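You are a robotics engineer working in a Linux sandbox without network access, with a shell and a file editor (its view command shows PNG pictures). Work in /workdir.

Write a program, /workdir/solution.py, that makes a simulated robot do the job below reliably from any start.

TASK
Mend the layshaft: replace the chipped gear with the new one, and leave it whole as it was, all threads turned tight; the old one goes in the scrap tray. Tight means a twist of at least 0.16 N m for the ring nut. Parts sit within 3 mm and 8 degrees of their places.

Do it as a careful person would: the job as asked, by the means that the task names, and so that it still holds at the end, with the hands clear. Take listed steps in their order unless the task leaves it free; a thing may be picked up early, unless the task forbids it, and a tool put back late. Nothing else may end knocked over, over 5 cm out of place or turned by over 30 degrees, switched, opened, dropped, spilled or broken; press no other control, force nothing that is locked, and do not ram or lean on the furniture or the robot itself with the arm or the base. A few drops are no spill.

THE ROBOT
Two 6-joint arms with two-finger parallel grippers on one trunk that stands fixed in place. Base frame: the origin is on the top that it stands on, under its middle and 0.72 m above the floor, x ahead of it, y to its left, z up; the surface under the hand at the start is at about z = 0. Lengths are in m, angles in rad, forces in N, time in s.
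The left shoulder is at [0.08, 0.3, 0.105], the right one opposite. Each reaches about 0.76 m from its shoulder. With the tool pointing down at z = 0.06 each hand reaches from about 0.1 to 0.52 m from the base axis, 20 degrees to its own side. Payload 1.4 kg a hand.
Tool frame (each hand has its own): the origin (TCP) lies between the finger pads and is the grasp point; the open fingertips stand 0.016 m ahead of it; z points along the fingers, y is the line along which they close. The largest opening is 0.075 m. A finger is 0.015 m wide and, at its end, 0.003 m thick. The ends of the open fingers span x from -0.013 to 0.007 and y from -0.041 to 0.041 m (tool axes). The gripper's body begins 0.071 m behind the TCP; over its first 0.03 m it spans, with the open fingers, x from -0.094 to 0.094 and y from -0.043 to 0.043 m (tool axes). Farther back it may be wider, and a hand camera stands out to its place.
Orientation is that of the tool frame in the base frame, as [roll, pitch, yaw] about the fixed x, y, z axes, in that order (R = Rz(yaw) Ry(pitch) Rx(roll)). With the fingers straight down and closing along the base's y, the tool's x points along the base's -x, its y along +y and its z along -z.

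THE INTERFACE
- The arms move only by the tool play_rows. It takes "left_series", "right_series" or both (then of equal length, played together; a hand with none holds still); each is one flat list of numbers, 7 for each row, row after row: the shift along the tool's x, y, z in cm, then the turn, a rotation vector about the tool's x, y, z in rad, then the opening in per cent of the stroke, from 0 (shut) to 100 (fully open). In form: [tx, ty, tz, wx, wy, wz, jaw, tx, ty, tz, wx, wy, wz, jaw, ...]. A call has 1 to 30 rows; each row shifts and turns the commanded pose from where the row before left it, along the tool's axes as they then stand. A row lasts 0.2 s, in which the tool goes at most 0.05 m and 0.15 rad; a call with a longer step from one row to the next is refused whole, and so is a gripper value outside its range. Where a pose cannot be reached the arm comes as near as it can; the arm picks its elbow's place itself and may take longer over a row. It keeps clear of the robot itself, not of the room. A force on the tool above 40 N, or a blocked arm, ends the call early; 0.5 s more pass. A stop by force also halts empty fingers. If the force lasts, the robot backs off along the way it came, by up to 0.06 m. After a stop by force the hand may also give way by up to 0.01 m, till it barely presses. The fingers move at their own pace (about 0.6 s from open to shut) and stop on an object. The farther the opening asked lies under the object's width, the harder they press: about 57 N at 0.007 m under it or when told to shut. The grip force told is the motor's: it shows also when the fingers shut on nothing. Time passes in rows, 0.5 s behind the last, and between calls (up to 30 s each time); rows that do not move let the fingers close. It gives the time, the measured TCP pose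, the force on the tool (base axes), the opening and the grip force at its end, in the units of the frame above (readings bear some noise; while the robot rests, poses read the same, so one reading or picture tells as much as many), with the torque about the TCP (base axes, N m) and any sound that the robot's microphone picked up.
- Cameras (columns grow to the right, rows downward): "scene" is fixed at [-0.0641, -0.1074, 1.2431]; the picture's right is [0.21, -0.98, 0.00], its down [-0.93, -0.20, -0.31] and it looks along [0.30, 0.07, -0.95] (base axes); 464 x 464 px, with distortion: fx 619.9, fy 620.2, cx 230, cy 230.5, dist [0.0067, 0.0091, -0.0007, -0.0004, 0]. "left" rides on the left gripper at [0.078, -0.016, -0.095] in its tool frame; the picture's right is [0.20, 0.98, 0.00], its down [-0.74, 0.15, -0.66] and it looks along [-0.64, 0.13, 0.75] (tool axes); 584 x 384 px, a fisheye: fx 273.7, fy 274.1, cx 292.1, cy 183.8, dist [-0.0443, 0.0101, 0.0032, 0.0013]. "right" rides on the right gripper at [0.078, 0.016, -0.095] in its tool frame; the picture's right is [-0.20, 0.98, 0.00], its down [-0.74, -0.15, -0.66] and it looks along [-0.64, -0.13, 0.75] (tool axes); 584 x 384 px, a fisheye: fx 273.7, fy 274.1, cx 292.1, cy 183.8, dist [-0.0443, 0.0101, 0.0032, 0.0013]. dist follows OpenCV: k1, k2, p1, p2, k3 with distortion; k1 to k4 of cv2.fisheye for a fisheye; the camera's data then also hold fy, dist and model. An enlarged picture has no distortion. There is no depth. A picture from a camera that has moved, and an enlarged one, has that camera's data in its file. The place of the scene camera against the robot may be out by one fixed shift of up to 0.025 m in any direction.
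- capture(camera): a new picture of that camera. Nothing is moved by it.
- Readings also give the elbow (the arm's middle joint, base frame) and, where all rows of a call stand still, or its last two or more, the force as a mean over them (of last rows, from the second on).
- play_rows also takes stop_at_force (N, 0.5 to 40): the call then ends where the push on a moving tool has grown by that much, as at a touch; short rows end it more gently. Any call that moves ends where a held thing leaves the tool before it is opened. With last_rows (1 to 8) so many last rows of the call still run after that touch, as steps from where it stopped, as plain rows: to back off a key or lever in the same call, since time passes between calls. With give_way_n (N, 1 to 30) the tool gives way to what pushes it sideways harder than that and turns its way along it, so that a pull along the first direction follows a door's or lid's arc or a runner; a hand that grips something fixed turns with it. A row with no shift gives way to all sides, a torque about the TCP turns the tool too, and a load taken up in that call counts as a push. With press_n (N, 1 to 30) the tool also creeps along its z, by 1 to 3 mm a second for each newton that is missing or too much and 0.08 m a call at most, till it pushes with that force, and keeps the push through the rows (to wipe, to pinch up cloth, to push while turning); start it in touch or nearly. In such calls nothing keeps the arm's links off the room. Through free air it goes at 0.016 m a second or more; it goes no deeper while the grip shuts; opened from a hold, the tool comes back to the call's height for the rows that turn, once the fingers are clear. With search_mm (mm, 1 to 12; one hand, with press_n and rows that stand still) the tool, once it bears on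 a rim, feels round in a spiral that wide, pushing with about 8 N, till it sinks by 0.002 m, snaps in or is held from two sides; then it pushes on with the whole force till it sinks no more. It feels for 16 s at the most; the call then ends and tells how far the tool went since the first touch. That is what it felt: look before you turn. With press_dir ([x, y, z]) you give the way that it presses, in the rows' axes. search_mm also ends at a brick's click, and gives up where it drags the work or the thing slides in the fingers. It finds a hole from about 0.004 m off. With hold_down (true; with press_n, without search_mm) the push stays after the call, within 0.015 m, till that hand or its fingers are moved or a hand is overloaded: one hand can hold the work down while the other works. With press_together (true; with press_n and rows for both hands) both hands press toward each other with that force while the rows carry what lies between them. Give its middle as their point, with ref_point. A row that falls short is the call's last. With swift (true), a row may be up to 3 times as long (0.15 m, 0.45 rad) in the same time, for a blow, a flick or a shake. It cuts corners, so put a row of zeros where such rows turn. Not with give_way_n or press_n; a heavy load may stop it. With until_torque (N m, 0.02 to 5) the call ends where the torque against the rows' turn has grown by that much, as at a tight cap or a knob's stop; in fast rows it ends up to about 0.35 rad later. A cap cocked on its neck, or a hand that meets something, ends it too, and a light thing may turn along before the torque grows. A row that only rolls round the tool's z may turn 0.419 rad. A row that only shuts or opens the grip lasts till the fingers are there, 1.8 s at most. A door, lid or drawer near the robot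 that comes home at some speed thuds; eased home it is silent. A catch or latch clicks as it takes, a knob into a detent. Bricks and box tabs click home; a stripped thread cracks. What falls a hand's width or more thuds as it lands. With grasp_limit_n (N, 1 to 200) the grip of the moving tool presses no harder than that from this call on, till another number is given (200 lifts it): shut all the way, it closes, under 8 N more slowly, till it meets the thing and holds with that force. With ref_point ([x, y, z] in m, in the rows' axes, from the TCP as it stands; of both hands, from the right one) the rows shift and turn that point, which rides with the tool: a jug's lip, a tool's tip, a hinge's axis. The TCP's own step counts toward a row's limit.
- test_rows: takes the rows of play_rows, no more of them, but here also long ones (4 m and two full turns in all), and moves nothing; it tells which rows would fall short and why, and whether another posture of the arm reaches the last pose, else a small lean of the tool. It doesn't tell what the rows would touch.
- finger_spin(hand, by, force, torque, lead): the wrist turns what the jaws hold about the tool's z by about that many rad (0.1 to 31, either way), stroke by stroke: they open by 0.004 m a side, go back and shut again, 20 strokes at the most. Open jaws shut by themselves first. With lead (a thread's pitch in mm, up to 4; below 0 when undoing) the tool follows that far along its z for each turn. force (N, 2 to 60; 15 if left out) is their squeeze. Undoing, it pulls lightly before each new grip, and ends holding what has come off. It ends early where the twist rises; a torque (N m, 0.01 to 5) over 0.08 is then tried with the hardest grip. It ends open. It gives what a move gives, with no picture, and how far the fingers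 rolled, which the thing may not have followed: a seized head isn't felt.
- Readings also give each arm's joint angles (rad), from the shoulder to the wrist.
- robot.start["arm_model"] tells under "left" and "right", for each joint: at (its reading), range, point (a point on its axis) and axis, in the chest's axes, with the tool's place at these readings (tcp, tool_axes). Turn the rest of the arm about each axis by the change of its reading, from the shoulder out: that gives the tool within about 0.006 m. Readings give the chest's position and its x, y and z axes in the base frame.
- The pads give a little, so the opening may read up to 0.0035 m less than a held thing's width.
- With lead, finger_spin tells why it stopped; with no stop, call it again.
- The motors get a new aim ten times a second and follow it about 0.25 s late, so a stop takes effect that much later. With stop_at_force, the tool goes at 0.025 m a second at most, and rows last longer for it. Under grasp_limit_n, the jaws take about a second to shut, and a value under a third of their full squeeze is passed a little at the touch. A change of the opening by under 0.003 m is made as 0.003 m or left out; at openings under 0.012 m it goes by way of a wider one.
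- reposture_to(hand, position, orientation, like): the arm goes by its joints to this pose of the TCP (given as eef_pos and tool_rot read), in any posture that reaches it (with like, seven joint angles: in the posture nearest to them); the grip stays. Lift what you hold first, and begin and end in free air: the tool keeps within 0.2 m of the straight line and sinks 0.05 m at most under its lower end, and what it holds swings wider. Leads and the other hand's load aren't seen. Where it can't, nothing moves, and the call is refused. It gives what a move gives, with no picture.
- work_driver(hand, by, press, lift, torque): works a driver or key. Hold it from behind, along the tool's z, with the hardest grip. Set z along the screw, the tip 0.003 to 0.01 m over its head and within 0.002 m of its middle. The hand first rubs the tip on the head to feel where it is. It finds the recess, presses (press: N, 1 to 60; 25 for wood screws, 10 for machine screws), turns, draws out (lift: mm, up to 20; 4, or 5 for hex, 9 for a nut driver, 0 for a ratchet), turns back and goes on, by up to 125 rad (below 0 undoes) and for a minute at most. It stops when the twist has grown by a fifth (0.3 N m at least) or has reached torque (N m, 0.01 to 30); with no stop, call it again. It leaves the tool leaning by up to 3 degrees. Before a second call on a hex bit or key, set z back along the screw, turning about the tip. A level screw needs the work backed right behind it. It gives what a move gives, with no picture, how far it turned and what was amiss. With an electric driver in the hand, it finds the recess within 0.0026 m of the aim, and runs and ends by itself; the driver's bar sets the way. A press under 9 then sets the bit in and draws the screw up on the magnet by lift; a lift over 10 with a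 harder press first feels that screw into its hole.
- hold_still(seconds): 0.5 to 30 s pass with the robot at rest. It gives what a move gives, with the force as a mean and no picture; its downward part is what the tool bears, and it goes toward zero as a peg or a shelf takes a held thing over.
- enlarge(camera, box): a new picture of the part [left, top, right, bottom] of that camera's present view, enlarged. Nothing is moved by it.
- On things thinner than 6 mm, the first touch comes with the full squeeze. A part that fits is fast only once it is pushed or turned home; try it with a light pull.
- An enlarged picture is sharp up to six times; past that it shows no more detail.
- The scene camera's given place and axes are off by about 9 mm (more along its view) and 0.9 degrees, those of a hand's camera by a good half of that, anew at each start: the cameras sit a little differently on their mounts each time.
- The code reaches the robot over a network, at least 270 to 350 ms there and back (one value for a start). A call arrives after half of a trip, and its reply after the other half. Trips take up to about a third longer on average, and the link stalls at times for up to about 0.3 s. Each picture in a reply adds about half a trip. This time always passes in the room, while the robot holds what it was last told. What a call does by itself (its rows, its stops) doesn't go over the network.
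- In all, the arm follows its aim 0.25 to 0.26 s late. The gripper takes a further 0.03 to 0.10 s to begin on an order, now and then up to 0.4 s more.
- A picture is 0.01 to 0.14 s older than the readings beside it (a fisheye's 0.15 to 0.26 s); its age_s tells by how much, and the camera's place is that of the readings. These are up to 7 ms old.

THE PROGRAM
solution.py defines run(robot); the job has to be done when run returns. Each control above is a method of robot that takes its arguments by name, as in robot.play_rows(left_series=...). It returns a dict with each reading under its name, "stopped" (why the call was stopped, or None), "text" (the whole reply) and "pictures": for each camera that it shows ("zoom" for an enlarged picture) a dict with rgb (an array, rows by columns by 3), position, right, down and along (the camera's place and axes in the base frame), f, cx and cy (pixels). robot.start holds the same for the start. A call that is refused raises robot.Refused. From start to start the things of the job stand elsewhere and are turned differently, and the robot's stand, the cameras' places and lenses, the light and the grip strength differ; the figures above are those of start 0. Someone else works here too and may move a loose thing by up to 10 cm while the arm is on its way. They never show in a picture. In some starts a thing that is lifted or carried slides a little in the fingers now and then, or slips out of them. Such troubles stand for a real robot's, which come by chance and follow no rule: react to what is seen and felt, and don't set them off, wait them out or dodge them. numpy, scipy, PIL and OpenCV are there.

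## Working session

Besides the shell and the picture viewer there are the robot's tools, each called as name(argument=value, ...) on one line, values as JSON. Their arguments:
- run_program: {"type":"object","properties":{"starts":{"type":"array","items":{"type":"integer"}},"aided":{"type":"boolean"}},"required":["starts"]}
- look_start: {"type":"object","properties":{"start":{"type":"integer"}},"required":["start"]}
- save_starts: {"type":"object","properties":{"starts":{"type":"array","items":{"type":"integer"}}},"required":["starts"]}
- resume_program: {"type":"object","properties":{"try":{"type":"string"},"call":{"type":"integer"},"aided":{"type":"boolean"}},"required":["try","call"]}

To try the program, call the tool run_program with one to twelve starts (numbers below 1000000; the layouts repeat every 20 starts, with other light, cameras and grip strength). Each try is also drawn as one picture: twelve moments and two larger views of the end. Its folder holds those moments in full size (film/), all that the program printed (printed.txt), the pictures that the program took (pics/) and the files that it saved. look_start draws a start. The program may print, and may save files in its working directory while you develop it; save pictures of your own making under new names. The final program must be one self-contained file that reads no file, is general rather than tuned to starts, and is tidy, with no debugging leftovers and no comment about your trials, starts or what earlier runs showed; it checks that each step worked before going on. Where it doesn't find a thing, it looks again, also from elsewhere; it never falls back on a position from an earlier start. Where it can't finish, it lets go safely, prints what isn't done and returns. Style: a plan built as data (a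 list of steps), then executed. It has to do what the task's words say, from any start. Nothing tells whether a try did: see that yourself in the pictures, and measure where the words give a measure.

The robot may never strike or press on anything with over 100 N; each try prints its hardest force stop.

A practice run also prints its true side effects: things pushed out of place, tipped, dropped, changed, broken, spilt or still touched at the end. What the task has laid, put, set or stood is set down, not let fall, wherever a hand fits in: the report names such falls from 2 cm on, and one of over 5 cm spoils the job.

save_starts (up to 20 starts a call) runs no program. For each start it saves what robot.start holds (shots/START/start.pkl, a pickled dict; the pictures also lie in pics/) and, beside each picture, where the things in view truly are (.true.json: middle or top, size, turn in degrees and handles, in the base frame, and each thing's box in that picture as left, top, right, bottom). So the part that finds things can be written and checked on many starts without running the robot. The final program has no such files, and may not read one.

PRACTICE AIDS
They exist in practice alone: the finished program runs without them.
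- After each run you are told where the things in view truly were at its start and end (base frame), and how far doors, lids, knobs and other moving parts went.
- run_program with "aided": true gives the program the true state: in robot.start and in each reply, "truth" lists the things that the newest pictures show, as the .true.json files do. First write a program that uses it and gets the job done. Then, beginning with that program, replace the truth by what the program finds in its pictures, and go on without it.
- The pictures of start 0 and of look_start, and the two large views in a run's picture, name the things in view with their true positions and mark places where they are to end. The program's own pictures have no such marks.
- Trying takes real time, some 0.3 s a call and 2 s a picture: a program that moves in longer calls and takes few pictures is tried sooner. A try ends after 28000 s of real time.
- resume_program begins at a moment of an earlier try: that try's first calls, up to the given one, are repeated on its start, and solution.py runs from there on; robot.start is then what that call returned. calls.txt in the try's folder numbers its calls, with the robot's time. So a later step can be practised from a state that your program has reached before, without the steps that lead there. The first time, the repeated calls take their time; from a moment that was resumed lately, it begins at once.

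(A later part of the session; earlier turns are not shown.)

```bash
cd /workdir; grep -v '^\.$' runs/014_start3/printed.txt | cut -c1-230 | sed -n '75,175p'
```

```text
   620 thread/settle l p [ -0.03  -0.16 116.98] yaw 16 ln 2 lag [ 0.21  0.23 -0.13 -0.17  0.28 -0.01] F [-2.   4.  -3.3] Mz -0.1 w 37.7 0.1  
   621 steps/thread/set_jaw l p [  0.27  -0.2  117.23] yaw 16 ln 2 lag [-0.06  0.15 -0.39  0.31  0.41 -0.18] F [-1.2  2.2 -0.2] Mz -0.03 w 26.7 21.8  
   623 steps/thread l p [ -0.19  -2.37 117.59] yaw -104 ln 3 lag [ 0.23  2.05 -1.16  0.76  0.21 -0.56] F [ 6.  -6.7  4.9] Mz 0.1 w 26.7 22.0  
      TRUE [([0.32, 0.05, 0.108], -91.0, 0), ([0.32, 0.05, 0.12], 152.0, 0), ([0.32, 0.05, 0.069], -90.0, 0)]
   625 steps/thread/set_jaw l p [ -0.26  -2.06 116.95] yaw -104 ln 3 lag [ 0.25  1.8  -0.53  0.59  0.07 -0.21] F [-1.1 -0.2 -1.8] Mz 0.03 w 37.7 0.1  
   627 steps/thread l p [  0.05   0.76 116.92] yaw 15 ln 2 lag [ 0.07 -0.69 -0.49 -0.16  0.04  0.34] F [-1.3 -0.2 -0.5] Mz -0.03 w 37.7 0.0  
    #20 plate 154 [ 0.39 -0.43  0.85 -0.22 -0.15  0.19]
    #21 ring nut 0.48 [  0.24   0.02 114.34] tilt [0.59 1.19] yaw 0.0 in tool [ 0.49 -0.04 19.44] true [  0.    0.  114.5] 151.0 0
   630 steps/thread/set_jaw l p [  1.63  -0.33 117.6 ] yaw 16 ln 2 lag [-0.99 -0.24 -0.29 -0.    0.05  0.11] F [-0.3 -0.5 -0.9] Mz 0.02 w 27.0 20.8  
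   632 steps/thread l p [  0.32  -2.37 117.83] yaw -104 ln 2 lag [-0.26  2.14 -1.7   0.49  0.33 -0.24] F [ 5.8 -7.4  4.5] Mz 0.05 w 27.0 21.3  
      TRUE [([0.32, 0.051, 0.108], -91.0, 0), ([0.32, 0.05, 0.12], 33.0, 0), ([0.32, 0.05, 0.069], -90.0, 0)]
   634 steps/thread/set_jaw l p [  0.21  -1.24 118.17] yaw -104 ln 2 lag [-0.16  1.1  -2.04  0.17  0.28 -0.02] F [-3.3  4.5 -2.1] Mz 0.01 w 38.0 0.1  
   636 steps/thread l p [ -1.02   1.   114.55] yaw 15 ln 2 lag [ 1.05 -0.89  1.65 -0.31 -0.26  0.2 ] F [ 4.6 -4.   1.9] Mz -0.05 w 38.0 0.0  
STEP 636 curve
    #23 plate 151 [-0.08  0.07 -0.59 -0.02  0.06 -0.09]
   638 curve/settle l p [  0.31  -0.38 115.68] yaw 16 ln 2 lag [-0.24  0.39  0.53  0.06 -0.08  0.06] F [-2.1  1.1 -2. ] Mz 0.0 w 38.0 0.1  
   639 steps/curve/set_jaw l p [  0.79   0.18 116.01] yaw 16 ln 2 lag [-0.7  -0.18  0.19  0.09 -0.04  0.  ] F [-1.8  0.   0.4] Mz -0.01 w 26.4 54.7  
   640 steps/curve l p [  0.76   0.1  115.68] yaw 10 ln 2 lag [-0.65 -0.07  0.53 -0.01  0.02 -0.56] F [-6.2  4.  -0.1] Mz 0.11 w 26.4 54.6  
      TRUE [([0.32, 0.051, 0.108], -91.0, 0), ([0.32, 0.05, 0.12], 28.0, 0), ([0.32, 0.05, 0.069], -90.0, 0)]
   642 steps/curve l p [  0.85  -0.14 115.62] yaw 4 ln 2 lag [-0.75  0.15  0.59  0.04  0.02 -0.65] F [-5.1  4.1 -0.1] Mz 0.06 w 26.4 55.2  
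      TRUE [([0.32, 0.051, 0.108], -91.0, 0), ([0.32, 0.05, 0.12], 22.0, 0), ([0.32, 0.05, 0.069], -90.0, 0)]
   644 steps/curve l p [  0.35  -0.78 115.67] yaw -2 ln 2 lag [-0.26  0.76  0.54  0.1  -0.05 -0.75] F [-6.   5.1 -1.2] Mz 0.09 w 26.4 54.9  
      TRUE [([0.32, 0.051, 0.108], -91.0, 0), ([0.32, 0.05, 0.12], 16.0, 0), ([0.32, 0.05, 0.069], -90.0, 0)]
   646 steps/curve l p [  0.77  -0.52 115.78] yaw -8 ln 2 lag [-0.65  0.45  0.43  0.22  0.07 -0.73] F [ 1.2 -1.5 -0.6] Mz 0.1 w 26.4 54.7  
      TRUE [([0.32, 0.051, 0.108], -91.0, 0), ([0.32, 0.05, 0.12], 10.0, 0), ([0.32, 0.05, 0.069], -90.0, 0)]
   648 steps/curve l p [  0.65  -0.41 115.72] yaw -13 ln 2 lag [-0.54  0.31  0.49  0.28  0.04 -0.89] F [-5.2  3.2  0. ] Mz 0.07 w 26.4 54.8  
      TRUE [([0.32, 0.051, 0.108], -91.0, 0), ([0.32, 0.05, 0.12], 4.0, 0), ([0.32, 0.05, 0.069], -90.0, 0)]
   650 steps/curve l p [  0.18  -0.7  115.8 ] yaw -20 ln 2 lag [-0.08  0.62  0.41  0.19  0.02 -0.87] F [-4.7  4.9  0.5] Mz 0.07 w 26.4 54.7  
      TRUE [([0.32, 0.051, 0.108], -91.0, 0), ([0.32, 0.05, 0.12], -2.0, 0), ([0.32, 0.05, 0.069], -90.0, 0)]
   652 steps/curve l p [  0.37  -0.73 115.69] yaw -25 ln 2 lag [-0.28  0.61  0.52  0.3  -0.01 -1.08] F [-6.1  4.1 -0.4] Mz 0.13 w 26.4 54.8  
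      TRUE [([0.32, 0.051, 0.108], -91.0, 0), ([0.32, 0.05, 0.12], -8.0, 0), ([0.32, 0.05, 0.069], -90.0, 0)]
   654 steps/curve l p [  0.83  -0.79 115.82] yaw -31 ln 2 lag [-0.69  0.64  0.39  0.38  0.16 -1.4 ] F [-4.7  4.6  0.6] Mz 0.15 w 26.4 54.6  
      TRUE [([0.32, 0.051, 0.108], -91.0, 0), ([0.32, 0.05, 0.119], -14.0, 0), ([0.32, 0.05, 0.069], -90.0, 0)]
   656 steps/curve l p [  0.19  -1.58 116.  ] yaw -37 ln 3 lag [-0.05  1.37  0.22  0.56  0.18 -1.73] F [-3.5  3.7 -0.6] Mz 0.24 w 26.4 55.3  
      TRUE [([0.32, 0.051, 0.108], -91.0, 0), ([0.32, 0.05, 0.119], -19.0, 0), ([0.32, 0.05, 0.069], -90.0, 0)]
   658 steps/curve l p [  0.08  -1.77 116.08] yaw -42 ln 2 lag [ 0.03  1.58  0.14  0.47  0.09 -2.05] F [ 3.6 -3.1  3.7] Mz 0.3 w 26.4 54.7  
      TRUE [([0.32, 0.051, 0.108], -91.0, 0), ([0.32, 0.05, 0.119], -25.0, 0), ([0.32, 0.05, 0.069], -90.0, 0)]
   660 steps/curve l p [  0.5   -1.65 115.74] yaw -48 ln 3 lag [-0.39  1.4   0.47  0.67  0.05 -2.48] F [-5.6  4.4  0.7] Mz 0.33 w 26.4 54.8  
      TRUE [([0.32, 0.051, 0.108], -91.0, 0), ([0.32, 0.05, 0.119], -30.0, 0), ([0.32, 0.05, 0.069], -90.0, 0)]
   662 steps/curve l p [ -0.16  -2.1  115.8 ] yaw -53 ln 2 lag [ 0.27  1.9   0.41  0.49  0.08 -3.73] F [ 6.6 -7.1  4. ] Mz 0.6 w 26.4 54.9  
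      TRUE [([0.32, 0.051, 0.108], -91.0, 0), ([0.32, 0.05, 0.119], -33.0, 0), ([0.32, 0.05, 0.069], -90.0, 0)]
   664 steps/curve l p [  0.32  -2.52 115.78] yaw -59 ln 3 lag [-0.19  2.25  0.44  0.7   0.16 -3.13] F [ 6.2 -6.4  4.6] Mz 0.47 w 26.4 55.1  
      TRUE [([0.32, 0.051, 0.108], -91.0, 0), ([0.32, 0.05, 0.119], -33.0, 0), ([0.32, 0.05, 0.069], -90.0, 0)]
   666 steps/curve l p [  0.3   -3.07 115.96] yaw -65 ln 3 lag [-0.13  2.74  0.26  0.9   0.36 -2.94] F [ 5.6 -5.5  4.1] Mz 0.42 w 26.4 55.3  
      TRUE [([0.32, 0.051, 0.108], -91.0, 0), ([0.32, 0.05, 0.119], -33.0, 0), ([0.32, 0.05, 0.069], -90.0, 0)]
   668 steps/curve l p [ -0.01  -2.75 115.86] yaw -70 ln 3 lag [ 0.16  2.49  0.35  0.64  0.29 -4.48] F [-1.9  3.2 -1.4] Mz 0.73 w 26.4 55.1  
      TRUE [([0.32, 0.051, 0.108], -91.0, 0), ([0.32, 0.05, 0.119], -33.0, 0), ([0.32, 0.05, 0.069], -90.0, 0)]
   670 steps/curve l p [  0.13  -1.73 115.88] yaw -76 ln 3 lag [-0.02  1.48  0.34  0.56  0.16 -4.23] F [ 4.9 -5.4  3.4] Mz 0.6 w 26.7 55.0  
      TRUE [([0.32, 0.051, 0.108], -91.0, 0), ([0.32, 0.05, 0.119], -33.0, 0), ([0.32, 0.05, 0.069], -90.0, 0)]
   672 steps/curve l p [ -0.27  -1.44 115.69] yaw -84 ln 3 lag [ 0.38  1.17  0.53  0.64  0.27 -2.84] F [-1.4  3.  -2.5] Mz 0.4 w 26.7 54.9  
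      TRUE [([0.32, 0.051, 0.108], -91.0, 0), ([0.32, 0.05, 0.119], -33.0, 0), ([0.32, 0.05, 0.069], -90.0, 0)]
   674 steps/curve l p [ -0.09  -2.17 115.87] yaw -90 ln 3 lag [ 0.17  1.85  0.34  0.77  0.22 -2.65] F [-1.2  1.4 -0.6] Mz 0.37 w 26.4 55.1  
      TRUE [([0.32, 0.051, 0.108], -91.0, 0), ([0.32, 0.05, 0.119], -33.0, 0), ([0.32, 0.05, 0.069], -90.0, 0)]
   676 steps/curve l p [ -0.52  -2.44 115.82] yaw -94 ln 3 lag [ 0.58  2.1   0.39  0.84  0.1  -4.  ] F [0.4 0.6 0.9] Mz 0.67 w 26.4 55.6  
      TRUE [([0.32, 0.051, 0.108], -91.0, 0), ([0.32, 0.05, 0.119], -33.0, 0), ([0.32, 0.05, 0.069], -90.0, 0)]
   678 steps/curve l p [  0.05  -1.82 115.72] yaw -101 ln 3 lag [-0.04  1.4   0.5   1.13  0.01 -3.46] F [ 4.1 -5.3  5.2] Mz 0.56 w 26.4 54.6  
      TRUE [([0.32, 0.051, 0.108], -91.0, 0), ([0.32, 0.05, 0.119], -33.0, 0), ([0.32, 0.05, 0.069], -90.0, 0)]
   680 steps/curve/set_jaw l p [  1.21  -1.38 116.03] yaw -104 ln 3 lag [-1.16  1.02  0.18  0.96  0.26 -0.84] F [ 2.5 -1.2  2.2] Mz 0.07 w 38.6 0.1  
   682 steps/curve l p [ -1.73   1.41 115.25] yaw 14 ln 2 lag [ 1.73 -1.09  0.96 -1.08 -0.36  1.26] F [ 4.5 -4.5  1.4] Mz -0.04 w 38.6 0.0  
    #44 plate 158 [ 0.39  0.01 -0.37  0.22  0.05  0.31]
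   684 curve/settle l p [  1.64   1.96 116.7 ] yaw 16 ln 2 lag [-1.47 -1.82 -0.49 -0.37  0.25 -0.37] F [ 3.5 -4.7  2.1] Mz -0.06 w 38.6 0.1  
   685 curve/settle l p [  0.59   0.45 115.74] yaw 16 ln 2 lag [-0.52 -0.44  0.46  0.08 -0.11 -0.36] F [ 3.7 -3.4  2. ] Mz 0.01 w 38.6 0.1  
   686 steps/curve/set_jaw l p [  0.36   0.17 115.81] yaw 16 ln 2 lag [-0.31 -0.18  0.4   0.17 -0.18 -0.36] F [ 1.  -1.9  0.6] Mz -0.02 w 26.7 54.3  
   687 steps/curve l p [ -0.46  -0.94 116.14] yaw 13 ln 2 lag [ 0.43  0.94  0.06  0.17 -0.44 -3.6 ] F [ 4.1 -4.9  1.7] Mz 0.57 w 26.7 55.1  
      TRUE [([0.32, 0.051, 0.108], -91.0, 0), ([0.32, 0.05, 0.119], -33.0, 0), ([0.32, 0.05, 0.069], -90.0, 0)]
   689 steps/curve l p [  0.82  -0.84 115.49] yaw 6 ln 2 lag [-0.79  0.84  0.72  0.13 -0.26 -2.56] F [-5.8  5.1 -0.7] Mz 0.4 w 26.7 55.1  
      TRUE [([0.32, 0.051, 0.108], -91.0, 0), ([0.32, 0.05, 0.119], -33.0, 0), ([0.32, 0.05, 0.069], -90.0, 0)]
   691 steps/curve l p [  0.66  -1.07 116.07] yaw 0 ln 2 lag [-0.53  1.    0.14  0.32  0.09 -2.54] F [-5.6  6.4 -1.3] Mz 0.39 w 26.4 55.1  
      TRUE [([0.32, 0.051, 0.108], -91.0, 0), ([0.32, 0.05, 0.119], -33.0, 0), ([0.32, 0.05, 0.069], -90.0, 0)]
   693 steps/curve l p [  0.43  -1.39 115.84] yaw -4 ln 2 lag [-0.37  1.38  0.36  0.11 -0.15 -4.07] F [-5.   6.3 -0.1] Mz 0.65 w 26.4 54.7  
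      TRUE [([0.32, 0.051, 0.108], -91.0, 0), ([0.32, 0.05, 0.119], -33.0, 0), ([0.32, 0.05, 0.069], -90.0, 0)]
   695 steps/curve l p [  1.29  -1.48 116.45] yaw -11 ln 2 lag [-1.09  1.45 -0.23  0.18  0.34 -3.78] F [-5.2  5.2 -0.7] Mz 0.57 w 26.4 54.8  
      TRUE [([0.32, 0.051, 0.108], -91.0, 0), ([0.32, 0.05, 0.119], -33.0, 0), ([0.32, 0.05, 0.069], -90.0, 0)]
   697 steps/curve l p [  2.11  -1.21 116.32] yaw -18 ln 2 lag [-1.91  1.08 -0.1   0.44  0.33 -2.78] F [ 2.2 -1.4  0.4] Mz 0.44 w 26.4 54.7  
      TRUE [([0.32, 0.051, 0.108], -91.0, 0), ([0.32, 0.05, 0.119], -33.0, 0), ([0.32, 0.05, 0.069], -90.0, 0)]
   699 steps/curve l p [  2.65  -2.73 116.18] yaw -23 ln 3 lag [-2.36  2.48  0.04  0.87  0.64 -3.79] F [-2.7  3.1  1.3] Mz 0.56 w 26.4 55.1  
      TRUE [([0.32, 0.051, 0.108], -91.0, 0), ([0.32, 0.05, 0.119], -33.0, 0), ([0.32, 0.05, 0.069], -90.0, 0)]
   701 steps/curve l p [  3.21  -3.   116.51] yaw -28 ln 3 lag [-2.86  2.8  -0.29  0.69  0.82 -4.59] F [ 5.3 -3.9  1.8] Mz 0.73 w 26.4 55.7  
      TRUE [([0.32, 0.051, 0.108], -91.0, 0), ([0.32, 0.05, 0.119], -33.0, 0), ([0.32, 0.05, 0.069], -90.0, 0)]
   703 steps/curve l p [  3.78  -4.34 116.28] yaw -35 ln 4 lag [-3.38  3.99 -0.05  1.16  1.02 -3.76] F [-0.2  1.3  0.2] Mz 0.47 w 26.4 54.6  
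      TRUE [([0.32, 0.051, 0.108], -91.0, 0), ([0.32, 0.05, 0.119], -33.0, 0), ([0.32, 0.05, 0.069], -90.0, 0)]
   705 steps/curve l p [  5.02  -5.76 116.37] yaw -41 ln 4 lag [-4.5   5.3  -0.13  1.5   1.47 -3.11] F [ 1.3 -0.5  2.7] Mz 0.46 w 25.8 55.0  
      TRUE [([0.32, 0.051, 0.108], -91.0, 0), ([0.32, 0.05, 0.119], -33.0, 0), ([0.32, 0.05, 0.069], -90.0, 0)]
   707 steps/curve l p [ 12.08 -14.97 115.87] yaw -48 ln 6 lag [-11.24  13.93   0.43   3.54   2.66  -1.9 ] F [-1.1 -0.6 -1.1] Mz 0.06 w 3.8 0.2  
      TRUE [([0.32, 0.051, 0.108], -90.0, 0), ([0.32, 0.051, 0.119], -33.0, 0), ([0.32, 0.051, 0.069], -90.0, 0)]
   709 steps/curve l p [ 11.89 -15.28 115.86] yaw -50 ln 6 lag [-11.13  14.16   0.44   3.77   2.44  -0.67] F [-0.4 -0.5  0.2] Mz 0.06 w 0.0 36.8 stopped in row 1 (left hand): the held thing left the tool; the commanded pose is now
      TRUE [([0.32, 0.051, 0.108], -90.0, 0), ([0.32, 0.051, 0.119], -33.0, 0), ([0.32, 0.051, 0.069], -90.0, 0)]
   711 steps/curve l p [ 13.22 -17.54 116.21] yaw -61 ln 7 lag [-12.43  16.28   0.11   4.22   2.62  -0.97] F [-4.6  4.2 -3.8] Mz 0.06 w 0.0 37.7  
      TRUE [([0.32, 0.051, 0.108], -90.0, 0), ([0.32, 0.051, 0.119], -33.0, 0), ([0.32, 0.051, 0.069], -90.0, 0)]
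   713 steps/curve l p [ 13.25 -18.03 115.67] yaw -67 ln 7 lag [-12.41  16.71   0.66   4.42   2.81  -1.13] F [ 3.7 -4.   2. ] Mz 0.02 w 0.0 37.7  
      TRUE [([0.32, 0.051, 0.108], -90.0, 0), ([0.32, 0.051, 0.119], -33.0, 0), ([0.32, 0.051, 0.069], -90.0, 0)]
   715 steps/curve l p [ 13.57 -18.44 115.31] yaw -74 ln 7 lag [-12.74  17.09   1.02   4.52   2.81  -0.76] F [ 3.3 -2.8  2. ] Mz 0.03 w 0.0 37.4  
      TRUE [([0.32, 0.051, 0.108], -90.0, 0), ([0.32, 0.051, 0.119], -33.0, 0), ([0.32, 0.051, 0.069], -90.0, 0)]
   717 steps/curve l p [ 13.84 -17.84 114.62] yaw -80 ln 7 lag [-13.03  16.59   1.7    4.17   2.82  -0.77] F [ 5.8 -5.8  2.9] Mz 0.02 w 0.0 37.0  
      TRUE [([0.32, 0.051, 0.108], -90.0, 0), ([0.32, 0.051, 0.119], -33.0, 0), ([0.32, 0.051, 0.069], -90.0, 0)]
   719 steps/curve l p [ 13.92 -17.81 115.12] yaw -86 ln 7 lag [-13.07  16.51   1.2    4.33   2.97  -0.75] F [ 5.5 -6.4  3.4] Mz 0.03 w 0.0 37.6  
      TRUE [([0.32, 0.051, 0.108], -90.0, 0), ([0.32, 0.051, 0.119], -33.0, 0), ([0.32, 0.051, 0.069], -90.0, 0)]
   721 steps/curve l p [ 14.2  -16.9  114.96] yaw -91 ln 7 lag [-13.48  15.66   1.35   4.1    2.55  -0.9 ] F [ 5.8 -6.4  4.2] Mz 0.03 w 0.0 37.1  
      TRUE [([0.32, 0.051, 0.108], -90.0, 0), ([0.32, 0.051, 0.119], -33.0, 0), ([0.32, 0.051, 0.069], -90.0, 0)]
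   723 steps/curve l p [ 14.06 -17.11 114.87] yaw -97 ln 6 lag [-13.28  15.92   1.42   3.91   2.79  -1.03] F [ 4.6 -5.   1.8] Mz 0.02 w 0.0 37.1  
      TRUE [([0.32, 0.051, 0.108], -90.0, 0), ([0.32, 0.051, 0.119], -33.0, 0), ([0.32, 0.051, 0.069], -90.0, 0)]
```

```bash
cd /workdir; ls runs/014_start3 runs/012_start3; grep -v '^\.$' runs/014_start3/printed.txt | cut -c1-260 | tail -12; grep -v '^\.$' runs/012_start3/printed.txt | cut -c1-200 | grep -n 'STEP\|END'; tail -3 runs/012_start3/calls.txt
```

```text
runs/012_start3:
calls.txt
film
film.png
log.pkl
pics
printed.txt
solution.py
state.pkl

runs/014_start3:
calls.txt
film
film.png
log.pkl
pics
printed.txt
solution.py
state.pkl
   719 steps/curve l p [ 13.92 -17.81 115.12] yaw -86 ln 7 lag [-13.07  16.51   1.2    4.33   2.97  -0.75] F [ 5.5 -6.4  3.4] Mz 0.03 w 0.0 37.6  
      TRUE [([0.32, 0.051, 0.108], -90.0, 0), ([0.32, 0.051, 0.119], -33.0, 0), ([0.32, 0.051, 0.069], -90.0, 0)]
   721 steps/curve l p [ 14.2  -16.9  114.96] yaw -91 ln 7 lag [-13.48  15.66   1.35   4.1    2.55  -0.9 ] F [ 5.8 -6.4  4.2] Mz 0.03 w 0.0 37.1  
      TRUE [([0.32, 0.051, 0.108], -90.0, 0), ([0.32, 0.051, 0.119], -33.0, 0), ([0.32, 0.051, 0.069], -90.0, 0)]
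   723 steps/curve l p [ 14.06 -17.11 114.87] yaw -97 ln 6 lag [-13.28  15.92   1.42   3.91   2.79  -1.03] F [ 4.6 -5.   1.8] Mz 0.02 w 0.0 37.1  
      TRUE [([0.32, 0.051, 0.108], -90.0, 0), ([0.32, 0.051, 0.119], -33.0, 0), ([0.32, 0.051, 0.069], -90.0, 0)]
   725 steps/curve l p [ 12.93 -17.3  115.53] yaw -104 ln 7 lag [-12.19  16.04   0.77   4.18   2.72  -0.71] F [-4.4  4.2 -3.8] Mz 0.04 w 0.0 37.1  
      TRUE [([0.32, 0.051, 0.108], -90.0, 0), ([0.32, 0.051, 0.119], -33.0, 0), ([0.32, 0.051, 0.069], -90.0, 0)]
   727 steps/curve/set_jaw l p [ 29.34 -22.62 118.42] yaw -104 ln 9 lag [-27.53  21.11  -2.01   5.07   6.63   0.01] F [ 4.4 -0.8  1.5] Mz -0.04 w 37.7 0.2  
   729 steps/curve l p [-19.15   3.57 114.8 ] yaw 16 ln 3 lag [17.96 -3.48  1.42 -0.22 -4.61 -0.1 ] F [ 3.7 -6.3  1.9] Mz -0.05 w 38.0 0.7  
END 729

1:STEP 0 survey right
20:STEP 16 survey left
40:STEP 33 unscrew ring nut
198:STEP 227 set_aside ring nut
207:STEP 235 set_aside bearing
225:STEP 252 set_aside small gear
245:STEP 271 set_aside spacer
266:STEP 291 scrap chipped gear
294:STEP 318 mount new gear
334:STEP 358 mount spacer
365:STEP 388 mount small gear
402:STEP 424 mount bearing
433:END 454
452 843.6 s play_rows
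453 844.0 s enlarge
454 844.5 s enlarge
```

```bash
cd /workdir; grep -v '^\.$' runs/012_start3/printed.txt | cut -c1-215 | sed -n '1,110p'
```

```text
STEP 0 survey right
   1 steps/survey/set_jaw r p [ 397.29 -298.    113.41] yaw -0 ln 1 lag [0. 0. 0. 0. 0. 0.] F [-0.1 -1.   0.6] Mz -0.02 w 75.1 0.1  
   2 survey/travel r p [ 251.72 -155.49  185.17] yaw 55 ln 18 lag [ 1.05 -0.43 -0.39 -0.11 -0.21 -0.16] F [3.1 1.6 2.6] Mz 0.08 w 75.1 0.1  
    #0 plate 111 [-33.3  -42.75   0.86   2.58  -5.6    0.76]
   4 steps/survey r p [  0.6   -1.5  161.86] yaw 52 ln 20 lag [-0.48  1.52  0.17 -0.11  0.45  0.12] F [-5.  -7.1 -4.9] Mz 0.05 w 75.1 0.0  
    #1 plate 99 [ 3.92 13.19 -9.89  1.02  0.69 -0.11]
   6 steps/survey r p [  1.39   1.8  155.3 ] yaw 2 ln 26 lag [-1.46 -1.84 -0.34  0.26 -0.28 -0.19] F [-3.9 -9.1 -5.3] Mz 0.03 w 75.1 0.0  
    #2 plate 103 [ 1.32 -1.97  2.23 -0.13  0.36  0.18]
   8 steps/survey r p [ -1.73  -2.08 141.58] yaw 27 ln 18 lag [1.77 2.03 0.42 0.07 0.08 0.39] F [1.7 4.1 3.1] Mz -0.02 w 75.1 0.0  
    #3 plate 117 [-1.48  1.66 -3.56 -0.06 -0.45  0.14]
   10 steps/survey r p [  2.02   1.54 142.11] yaw 77 ln 18 lag [-1.99 -1.5  -0.1  -0.15  0.02  0.23] F [-7.1 -7.7 -4.8] Mz -0.06 w 75.1 0.1  
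    #4 plate 117 [-1.92 -0.47 -1.24  0.71  0.23  0.39]
   12 steps/survey r p [ -0.53   0.06 154.27] yaw 102 ln 28 lag [ 0.55 -0.14  0.69  0.3   0.12 -0.05] F [-3.7 -2.8 -3.7] Mz -0.03 w 75.1 0.1  
    #5 plate 106 [-1.98 -0.09  2.98 -0.57 -0.24 -0.53]
   14 steps/survey r p [  0.14   0.14 139.38] yaw 53 ln 17 lag [-0.15  0.08 -1.33 -0.72  0.08 -0.56] F [-4.8 -6.8 -3.2] Mz 0.03 w 75.1 0.0  
    #6 plate 122 [ 3.53 -0.1  -1.72  0.13  0.12  0.03]
    mount [-2.35  1.15  7.42  0.19 -0.55  0.11] 0.89
    calib 0.62 [ 0.42  0.02 -1.24 -4.19  1.22 -0.68] [ 0.44  0.47 -0.07] [-339.56  -50.06   -0.06]
    #7 plate 121 [ 0.39  0.1   0.36  0.02  0.08 -0.08]
STEP 16 survey left
   17 park/travel r p [  79.87 -348.26  118.03] yaw 0 ln 5 lag [ 2.78  0.71 -2.31  0.19 -0.1   0.53] F [ 1.6 -1.3  2.3] Mz -0.02 w 75.1 0.0  
   18 steps/survey/set_jaw l p [399.31 297.72 113.12] yaw 0 ln 0 lag [0. 0. 0. 0. 0. 0.] F [ 0.  -0.4  1.2] Mz 0.04 w 75.1 0.1  
   19 survey/travel l p [252.94 155.1  184.58] yaw -55 ln 17 lag [-0.23  0.94  0.16 -0.28 -0.5  -0.13] F [ 3.7 -1.5  3.2] Mz -0.02 w 75.1 0.1  
    #8 plate 89 [-1.69 19.66 10.17 -0.33  0.25 -2.42]
   21 steps/survey l p [  0.11  -0.43 164.64] yaw -42 ln 9 lag [ 0.06  0.17 -2.6   0.91  0.65  0.31] F [-5.9  5.7 -4.7] Mz -0.04 w 75.1 0.1  
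    #9 plate 140 [ 17.57  -9.67 -12.58   0.24   1.31   0.18]
   23 steps/survey l p [ -0.21  -0.49 153.46] yaw 8 ln 8 lag [ 0.14  0.6   1.53 -0.4  -0.28  0.14] F [ 6.2 -5.8  3.2] Mz -0.05 w 75.1 0.1  
    #10 plate 162 [0.75 4.54 1.69 0.1  0.6  0.05]
   25 steps/survey l p [  0.27   1.79 143.16] yaw -16 ln 4 lag [-0.21 -1.65 -1.16 -0.48  0.2  -0.54] F [ 3.5 -3.2  2.2] Mz 0.06 w 75.1 0.0  
    #11 plate 185 [ 1.19 -2.01 -1.14 -0.1  -0.29  0.08]
   27 steps/survey l p [ -0.19  -0.06 141.57] yaw -67 ln 4 lag [ 0.21  0.07  0.43 -0.03  0.04 -0.31] F [-1.2  0.  -2.3] Mz 0.03 w 75.1 0.1  
    #12 plate 138 [-3.34 -4.11 -1.13 -0.08 -0.03 -0.12]
   29 steps/survey l p [ -0.01  -0.02 154.46] yaw -92 ln 8 lag [-0.05 -0.    0.54  0.07 -0.17  0.4 ] F [-0.1 -0.6 -0.4] Mz -0.02 w 75.1 0.1  
    #13 plate 149 [-4.   -0.87  0.14 -0.28 -0.3  -0.11]
   31 steps/survey l p [ -0.55  -2.29 140.  ] yaw -43 ln 4 lag [ 0.53  2.15 -1.99  0.5  -0.02  0.73] F [-0.1  0.3  0.3] Mz -0.06 w 75.1 0.1  
    #14 plate 162 [4.77 1.83 0.08 0.23 0.18 0.18]
    mount [-5.94 -2.44  4.22 -0.46 -0.33  0.02] 0.98
    calib 0.54 [-0.69  0.56 -0.36  1.18 -2.03 -2.46] [ 0.19  0.63 -0.1 ] [-317.95  -48.63    0.01]
    #15 plate 163 [-0.57 -0.3  -0.43 -0.01  0.01  0.03]
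STEP 33 unscrew ring nut
   34 unscrew/travel l p [  0.57   2.23 136.39] yaw -104 ln 2 lag [-0.58 -2.22  1.6  -0.39  0.06 -0.79] F [ 5.2 -4.9  2.8] Mz 0.07 w 40.0 0.0  
    #16 plate 181 [ 0.06  0.44  1.12  0.47 -0.15  0.11]
    #17 ring nut 0.40 [ -0.07   0.08 113.8 ] tilt [ 0.16 -1.42] yaw 90.0 in tool [-3.17 -0.31 39.15] true [  0.    0.  113.5] -90.0 0
   37 steps/unscrew l p [  0.5    0.85 117.2 ] yaw -104 ln 1 lag [-0.54 -0.8  -1.   -0.55 -0.04 -0.32] F [ 3.3 -4.9  2.8] Mz 0.02 w 40.0 0.0  
   38 unscrew/settle l p [ -0.32  -0.46 115.4 ] yaw -104 ln 2 lag [ 0.28  0.3   0.8   0.23 -0.04  0.09] F [-2.2  1.9 -2.1] Mz 0.06 w 40.0 0.0  
   39 unscrew/settle l p [  0.56  -1.37 116.57] yaw -105 ln 2 lag [-0.55  1.15 -0.36  0.44  0.15  0.27] F [ 1.3 -1.5  0.3] Mz -0.01 w 40.0 0.0  
   40 unscrew/settle l p [ -1.1   -1.08 115.82] yaw -105 ln 2 lag [1.08 0.93 0.39 0.15 0.05 0.49] F [-0.2  2.3 -1.9] Mz -0.05 w 40.0 0.0  
   41 steps/unscrew/set_jaw l p [ -0.21  -0.94 116.29] yaw -105 ln 2 lag [ 0.21  0.77 -0.08  0.24  0.13  0.49] F [-3.8  3.7  0.2] Mz -0.02 w 26.4 55.4  
   43 steps/unscrew l p [  0.27   1.28 116.17] yaw 15 ln 2 lag [-0.11 -1.13  0.46 -0.48  0.18  0.81] F [ 3.9 -4.   2.9] Mz -0.04 w 26.4 54.6  
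   44 steps/unscrew/set_jaw l p [ -0.17   1.54 115.15] yaw 15 ln 2 lag [ 0.31 -1.37  1.48 -0.51  0.14  0.64] F [ 3.8 -3.8  1.1] Mz -0.05 w 38.3 0.0  
   46 steps/unscrew l p [  0.13  -1.48 117.29] yaw -104 ln 2 lag [-0.21  1.36 -0.67  0.09 -0.18 -0.65] F [ 1.5 -1.4  0.7] Mz 0.04 w 38.3 0.0  
   47 steps/unscrew l p [ -1.19   0.59 117.26] yaw -105 ln 2 lag [ 1.13 -0.73 -0.64  0.14 -0.12  0.15] F [ 5.6 -5.4  3.1] Mz -0.06 w 38.3 0.1  
   48 unscrew/settle l p [ -0.41  -0.32 117.5 ] yaw -105 ln 2 lag [ 0.38  0.14 -0.87  0.27 -0.01  0.15] F [-2.7  4.  -1.9] Mz -0.01 w 38.3 0.1  
   49 unscrew/settle l p [ -0.34  -0.4  116.5 ] yaw -105 ln 2 lag [ 0.31  0.23  0.13  0.27 -0.01  0.15] F [ 0.9 -1.3  0.9] Mz 0.02 w 38.3 0.0  
   50 steps/unscrew/set_jaw l p [  0.31  -0.7  117.03] yaw -104 ln 2 lag [-0.36  0.6  -0.41  0.02 -0.07 -0.03] F [ 3.3 -3.1  4.9] Mz 0.01 w 27.0 36.4  
   52 steps/unscrew l p [  0.85   1.42 116.74] yaw 15 ln 2 lag [-0.71 -1.31  0.3  -0.31  0.12  0.53] F [ 5.5 -3.5  6.1] Mz -0.09 w 27.0 36.6  
   53 steps/unscrew/set_jaw l p [  0.5    1.66 116.28] yaw 15 ln 2 lag [-0.39 -1.53  0.76 -0.38  0.03  0.47] F [ 1.5 -1.5  2.1] Mz -0.07 w 38.0 0.0  
   55 steps/unscrew l p [  1.17  -2.94 116.81] yaw -103 ln 2 lag [-1.17  2.82  0.23  0.07  0.09 -0.94] F [ 4.3 -3.5  1.9] Mz 0.0 w 38.0 0.1  
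   56 steps/unscrew l p [ -1.43   0.68 117.09] yaw -104 ln 2 lag [ 1.34 -0.79 -0.05  0.05 -0.2  -0.14] F [ 4.9 -5.4  2.5] Mz -0.02 w 38.0 0.1  
   57 unscrew/settle l p [ -0.98  -0.84 117.28] yaw -105 ln 2 lag [ 0.99  0.71 -0.24  0.07  0.12  0.2 ] F [-2.4  3.5 -2.1] Mz 0.0 w 38.0 0.0  
   58 unscrew/settle l p [  0.15   0.15 117.28] yaw -105 ln 2 lag [-0.15 -0.28 -0.24  0.08  0.13  0.15] F [ 0.3 -1.5  1. ] Mz -0.01 w 38.0 0.1  
   59 steps/unscrew/set_jaw l p [  0.51  -0.2  117.26] yaw -105 ln 2 lag [-0.53  0.06 -0.22  0.15  0.05  0.2 ] F [-5.1  4.9  0.5] Mz 0.03 w 26.7 37.1  
   61 steps/unscrew l p [  1.12   1.76 117.78] yaw 15 ln 2 lag [-1.   -1.79 -0.33  0.16  0.09  0.94] F [ 4.1 -3.2  5.9] Mz -0.06 w 26.4 36.1  
   62 steps/unscrew/set_jaw l p [  1.23   1.09 118.01] yaw 15 ln 2 lag [-1.08 -1.09 -0.55  0.08  0.16  0.82] F [-4.3  4.2 -2.2] Mz -0.05 w 38.6 0.1  
   64 steps/unscrew l p [  1.   -1.4 116.7] yaw -104 ln 2 lag [-1.02  1.32  0.76 -0.06 -0.01 -0.72] F [ 3.7 -3.3  3.2] Mz 0.05 w 38.6 0.2  
    #18 plate 170 [-0.32 -0.3  -0.26  0.01 -0.05  0.02]
    #19 ring nut 0.42 [ -0.19  -0.23 114.93] tilt [-0.17 -1.11] yaw -0.1 in tool [ 1.24 -1.31 17.46] true [  0.    0.  115.5] -93.0 0
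   67 steps/unscrew l p [ -0.99  -0.33 116.93] yaw -104 ln 2 lag [ 0.96  0.27  0.2  -0.15 -0.01 -0.05] F [ 3.9 -4.3  1.9] Mz 0.01 w 38.6 0.0  
   68 unscrew/settle l p [ -0.    -0.23 116.72] yaw -104 ln 2 lag [-0.03  0.17  0.42 -0.15 -0.    0.07] F [-0.9  1.  -2.2] Mz 0.05 w 38.6 0.1  
   69 steps/unscrew/set_jaw l p [  0.26   0.17 116.79] yaw -105 ln 2 lag [-0.33 -0.29  0.35  0.05 -0.13  0.19] F [-2.7  3.9  0.8] Mz 0.0 w 26.4 32.9  
   71 steps/unscrew l p [  0.02   1.23 117.17] yaw 15 ln 2 lag [ 0.13 -1.16  0.38 -0.15  0.19  0.63] F [ 4.5 -4.3  3.7] Mz -0.1 w 26.4 33.1  
   72 steps/unscrew/set_jaw l p [  0.     1.63 116.28] yaw 15 ln 2 lag [ 0.11 -1.56  1.28 -0.13  0.03  0.4 ] F [ 3.9 -2.8  1.5] Mz -0.03 w 38.6 0.0  
   74 steps/unscrew l p [  0.12  -1.28 118.48] yaw -104 ln 2 lag [-0.16  1.15 -0.92  0.13 -0.08 -0.5 ] F [ 4.1 -4.9  0.9] Mz 0.07 w 38.6 0.0  
   75 steps/unscrew l p [ -0.49  -0.21 117.37] yaw -104 ln 2 lag [ 0.4   0.12  0.18 -0.04 -0.21  0.07] F [ 5.3 -6.2  2.5] Mz 0.07 w 38.6 0.0  
   76 steps/unscrew/set_jaw l p [ -0.08   0.29 117.28] yaw -105 ln 2 lag [-0.01 -0.4   0.27  0.05 -0.21  0.19] F [-4.5  4.4  1.2] Mz -0.01 w 26.7 36.3  
   78 steps/unscrew l p [ -1.3    1.13 117.42] yaw 15 ln 2 lag [ 1.39 -1.11  0.55  0.03 -0.04  0.64] F [ 5.5 -4.6  4.3] Mz -0.04 w 26.7 36.4  
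   79 steps/unscrew/set_jaw l p [ -1.28   1.16 117.55] yaw 15 ln 2 lag [ 1.33 -1.19  0.42  0.21 -0.18  0.64] F [-1.   0.5 -0.6] Mz 0.0 w 37.7 0.1  
   81 steps/unscrew l p [  0.63  -1.2  118.77] yaw -104 ln 2 lag [-0.6   1.19 -0.8  -0.34  0.19 -0.62] F [ 3.8 -3.5  2.6] Mz 0.01 w 37.7 0.0  
   82 steps/unscrew l p [  0.4   -0.1  117.68] yaw -104 ln 2 lag [-0.41  0.06  0.29 -0.22  0.08  0.12] F [ 3.3 -4.   0.1] Mz -0.01 w 37.7 0.1  
   83 steps/unscrew/set_jaw l p [ -0.36   0.29 117.07] yaw -105 ln 2 lag [ 0.32 -0.38  0.9  -0.03 -0.05  0.19] F [ 4.6 -4.9  1.8] Mz 0.0 w 26.7 37.0  
   85 steps/unscrew l p [ -0.34   0.93 117.73] yaw 15 ln 2 lag [ 0.44 -0.96  0.66  0.19 -0.02  0.75] F [ 5.1 -5.7  4.3] Mz -0.09 w 26.7 37.1  
   86 steps/unscrew/set_jaw l p [  0.36   1.27 117.69] yaw 15 ln 2 lag [-0.29 -1.32  0.7   0.28 -0.09  0.58] F [-1.5  1.3 -1.6] Mz -0.06 w 37.7 0.0  
   88 steps/unscrew l p [  0.92  -0.95 118.03] yaw -104 ln 2 lag [-0.94  0.95  0.36 -0.35  0.03 -0.68] F [ 4.7 -4.1  2.3] Mz -0.01 w 37.7 0.1  
    #20 plate 170 [ 0.57  0.02  0.11 -0.08 -0.08 -0.09]
    #21 ring nut 0.45 [ -0.22  -0.12 116.22] tilt [ 0.13 -1.1 ] yaw 0.1 in tool [ 0.58 -1.92 18.01] true [  0.    0.  116.5] -96.0 0
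   91 steps/unscrew l p [  0.14   0.16 118.91] yaw -105 ln 2 lag [-0.15 -0.25 -0.49 -0.06  0.07  0.16] F [ 4.7 -3.1  2. ] Mz 0.06 w 37.7 0.1  
   92 steps/unscrew/set_jaw l p [ -0.03  -0.74 118.25] yaw -105 ln 2 lag [0.1  0.56 0.17 0.28 0.37 0.28] F [ 4.  -4.   1.1] Mz 0.05 w 26.7 36.8  
   94 steps/unscrew l p [  0.09   0.37 118.67] yaw 14 ln 2 lag [ 0.09 -0.37  0.17  0.08  0.28  1.24] F [ 3.2 -2.6  2.6] Mz -0.06 w 26.7 36.8  
   95 steps/unscrew/set_jaw l p [  0.69   0.5  118.67] yaw 15 ln 2 lag [-0.51 -0.5   0.17  0.09  0.28  0.61] F [ 4.4 -3.8  2.2] Mz -0.03 w 37.7 0.0  
   97 steps/unscrew l p [ -1.38  -0.79 119.01] yaw -104 ln 2 lag [ 1.3   0.69 -0.17 -0.01 -0.2  -0.47] F [ 4.1 -4.7  1.8] Mz 0.02 w 37.7 0.1  
   98 steps/unscrew l p [ -0.54  -0.94 119.41] yaw -104 ln 2 lag [ 0.57  0.76 -0.57  0.27  0.2  -0.06] F [0.5 0.7 0. ] Mz 0.03 w 37.7 0.1  
   99 unscrew/settle l p [  0.2   -0.48 119.36] yaw -104 ln 2 lag [-0.19  0.28 -0.51  0.35  0.12  0.11] F [ 1.3 -2.4  1.5] Mz 0.04 w 37.7 0.0  
   100 steps/unscrew/set_jaw l p [  0.53  -0.19 118.8 ] yaw -105 ln 2 lag [-0.57  0.1   0.04 -0.03 -0.05  0.28] F [-4.5  6.   0.1] Mz -0.01 w 26.7 36.4  
   102 steps/unscrew l p [  0.54   1.51 118.65] yaw 15 ln 2 lag [-0.44 -1.46  0.61 -0.09 -0.02  0.84] F [ 3.2 -5.1  3.9] Mz -0.04 w 26.7 36.1  
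   103 steps/unscrew/set_jaw l p [  0.57   0.6  119.08] yaw 15 ln 2 lag [-0.44 -0.56  0.18 -0.05  0.11  0.61] F [-0.9  1.4 -1.1] Mz -0.01 w 37.7 0.0  
   105 steps/unscrew l p [  0.66  -0.73 119.13] yaw -104 ln 2 lag [-0.79  0.66  0.13 -0.14 -0.39 -0.81] F [ 4.4 -4.1  1.8] Mz 0.06 w 37.7 0.0  
   106 steps/unscrew l p [ -1.04  -0.2  119.49] yaw -105 ln 2 lag [ 1.03  0.07 -0.23  0.1   0.06  0.16] F [ 3.4 -3.9  0.3] Mz 0.07 w 37.7 0.0  
   107 unscrew/settle l p [ -1.28  -0.49 118.93] yaw -105 ln 2 lag [ 1.24  0.34  0.33  0.17 -0.03  0.16] F [-2.5  3.1 -1.8] Mz -0.01 w 37.7 0.0  
   108 unscrew/settle l p [  1.3   -0.62 119.93] yaw -104 ln 2 lag [-1.29  0.42 -0.67  0.35  0.13  0.05] F [-4.   3.2 -1.9] Mz 0.01 w 37.7 0.0  
   109 unscrew/settle l p [ -0.01   0.33 119.11] yaw -105 ln 2 lag [ 0.01 -0.43  0.15 -0.02  0.11  0.16] F [ 0.7 -2.4  1. ] Mz -0.03 w 37.7 0.1  
   110 steps/unscrew/set_jaw l p [  0.44   0.42 118.8 ] yaw -105 ln 2 lag [-0.45 -0.45  0.46 -0.22  0.09  0.21] F [ 2.6 -3.5  1.8] Mz -0.02 w 26.7 36.5  
   112 steps/unscrew l p [ -0.6    1.18 119.34] yaw 15 ln 2 lag [ 0.67 -1.04  0.33 -0.4  -0.14  0.83] F [ 3.2 -4.2  3.7] Mz -0.1 w 26.7 36.7  
   113 steps/unscrew/set_jaw l p [ -0.08   1.6  119.34] yaw 15 ln 2 lag [ 0.15 -1.47  0.33 -0.39 -0.13  0.6 ] F [ 2.3 -1.8  1. ] Mz -0.03 w 37.7 0.0  
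   115 steps/unscrew l p [  0.69   0.08 119.39] yaw -104 ln 2 lag [-0.74 -0.16  0.28 -0.08 -0.11 -0.81] F [ 5.2 -6.   3.2] Mz -0.01 w 37.7 0.2  
    #22 plate 172 [-0.4   0.56 -0.14  0.16  0.06  0.04]
    #23 ring nut 0.42 [ -0.18   0.52 118.23] tilt [ 0.38 -1.3 ] yaw -0.1 in tool [-0.46 -0.31 16.83] true [  0.    0.  117.5] -99.0 0
   118 steps/unscrew l p [ -1.53  -0.   120.47] yaw -104 ln 2 lag [ 1.53 -0.07 -0.03 -0.09  0.11  0.01] F [ 4.2 -4.3  2.4] Mz 0.04 w 37.7 0.1  
   119 unscrew/settle l p [ -0.29  -0.28 120.22] yaw -104 ln 2 lag [ 0.31  0.18  0.21 -0.    0.19  0.01] F [-1.5  2.9 -2.5] Mz 0.01 w 37.7 0.0  
   120 steps/unscrew/set_jaw l p [  0.05  -0.51 121.3 ] yaw -105 ln 2 lag [-0.09  0.38 -0.86  0.11 -0.01  0.18] F [-3.1  2.7 -0.5] Mz -0.02 w 26.7 36.6  
   122 steps/unscrew l p [  0.41   0.99 121.13] yaw 15 ln 2 lag [-0.27 -0.88 -0.27 -0.31  0.11  1.08] F [-5.3  6.3  0.3] Mz -0.09 w 26.7 36.9  
```

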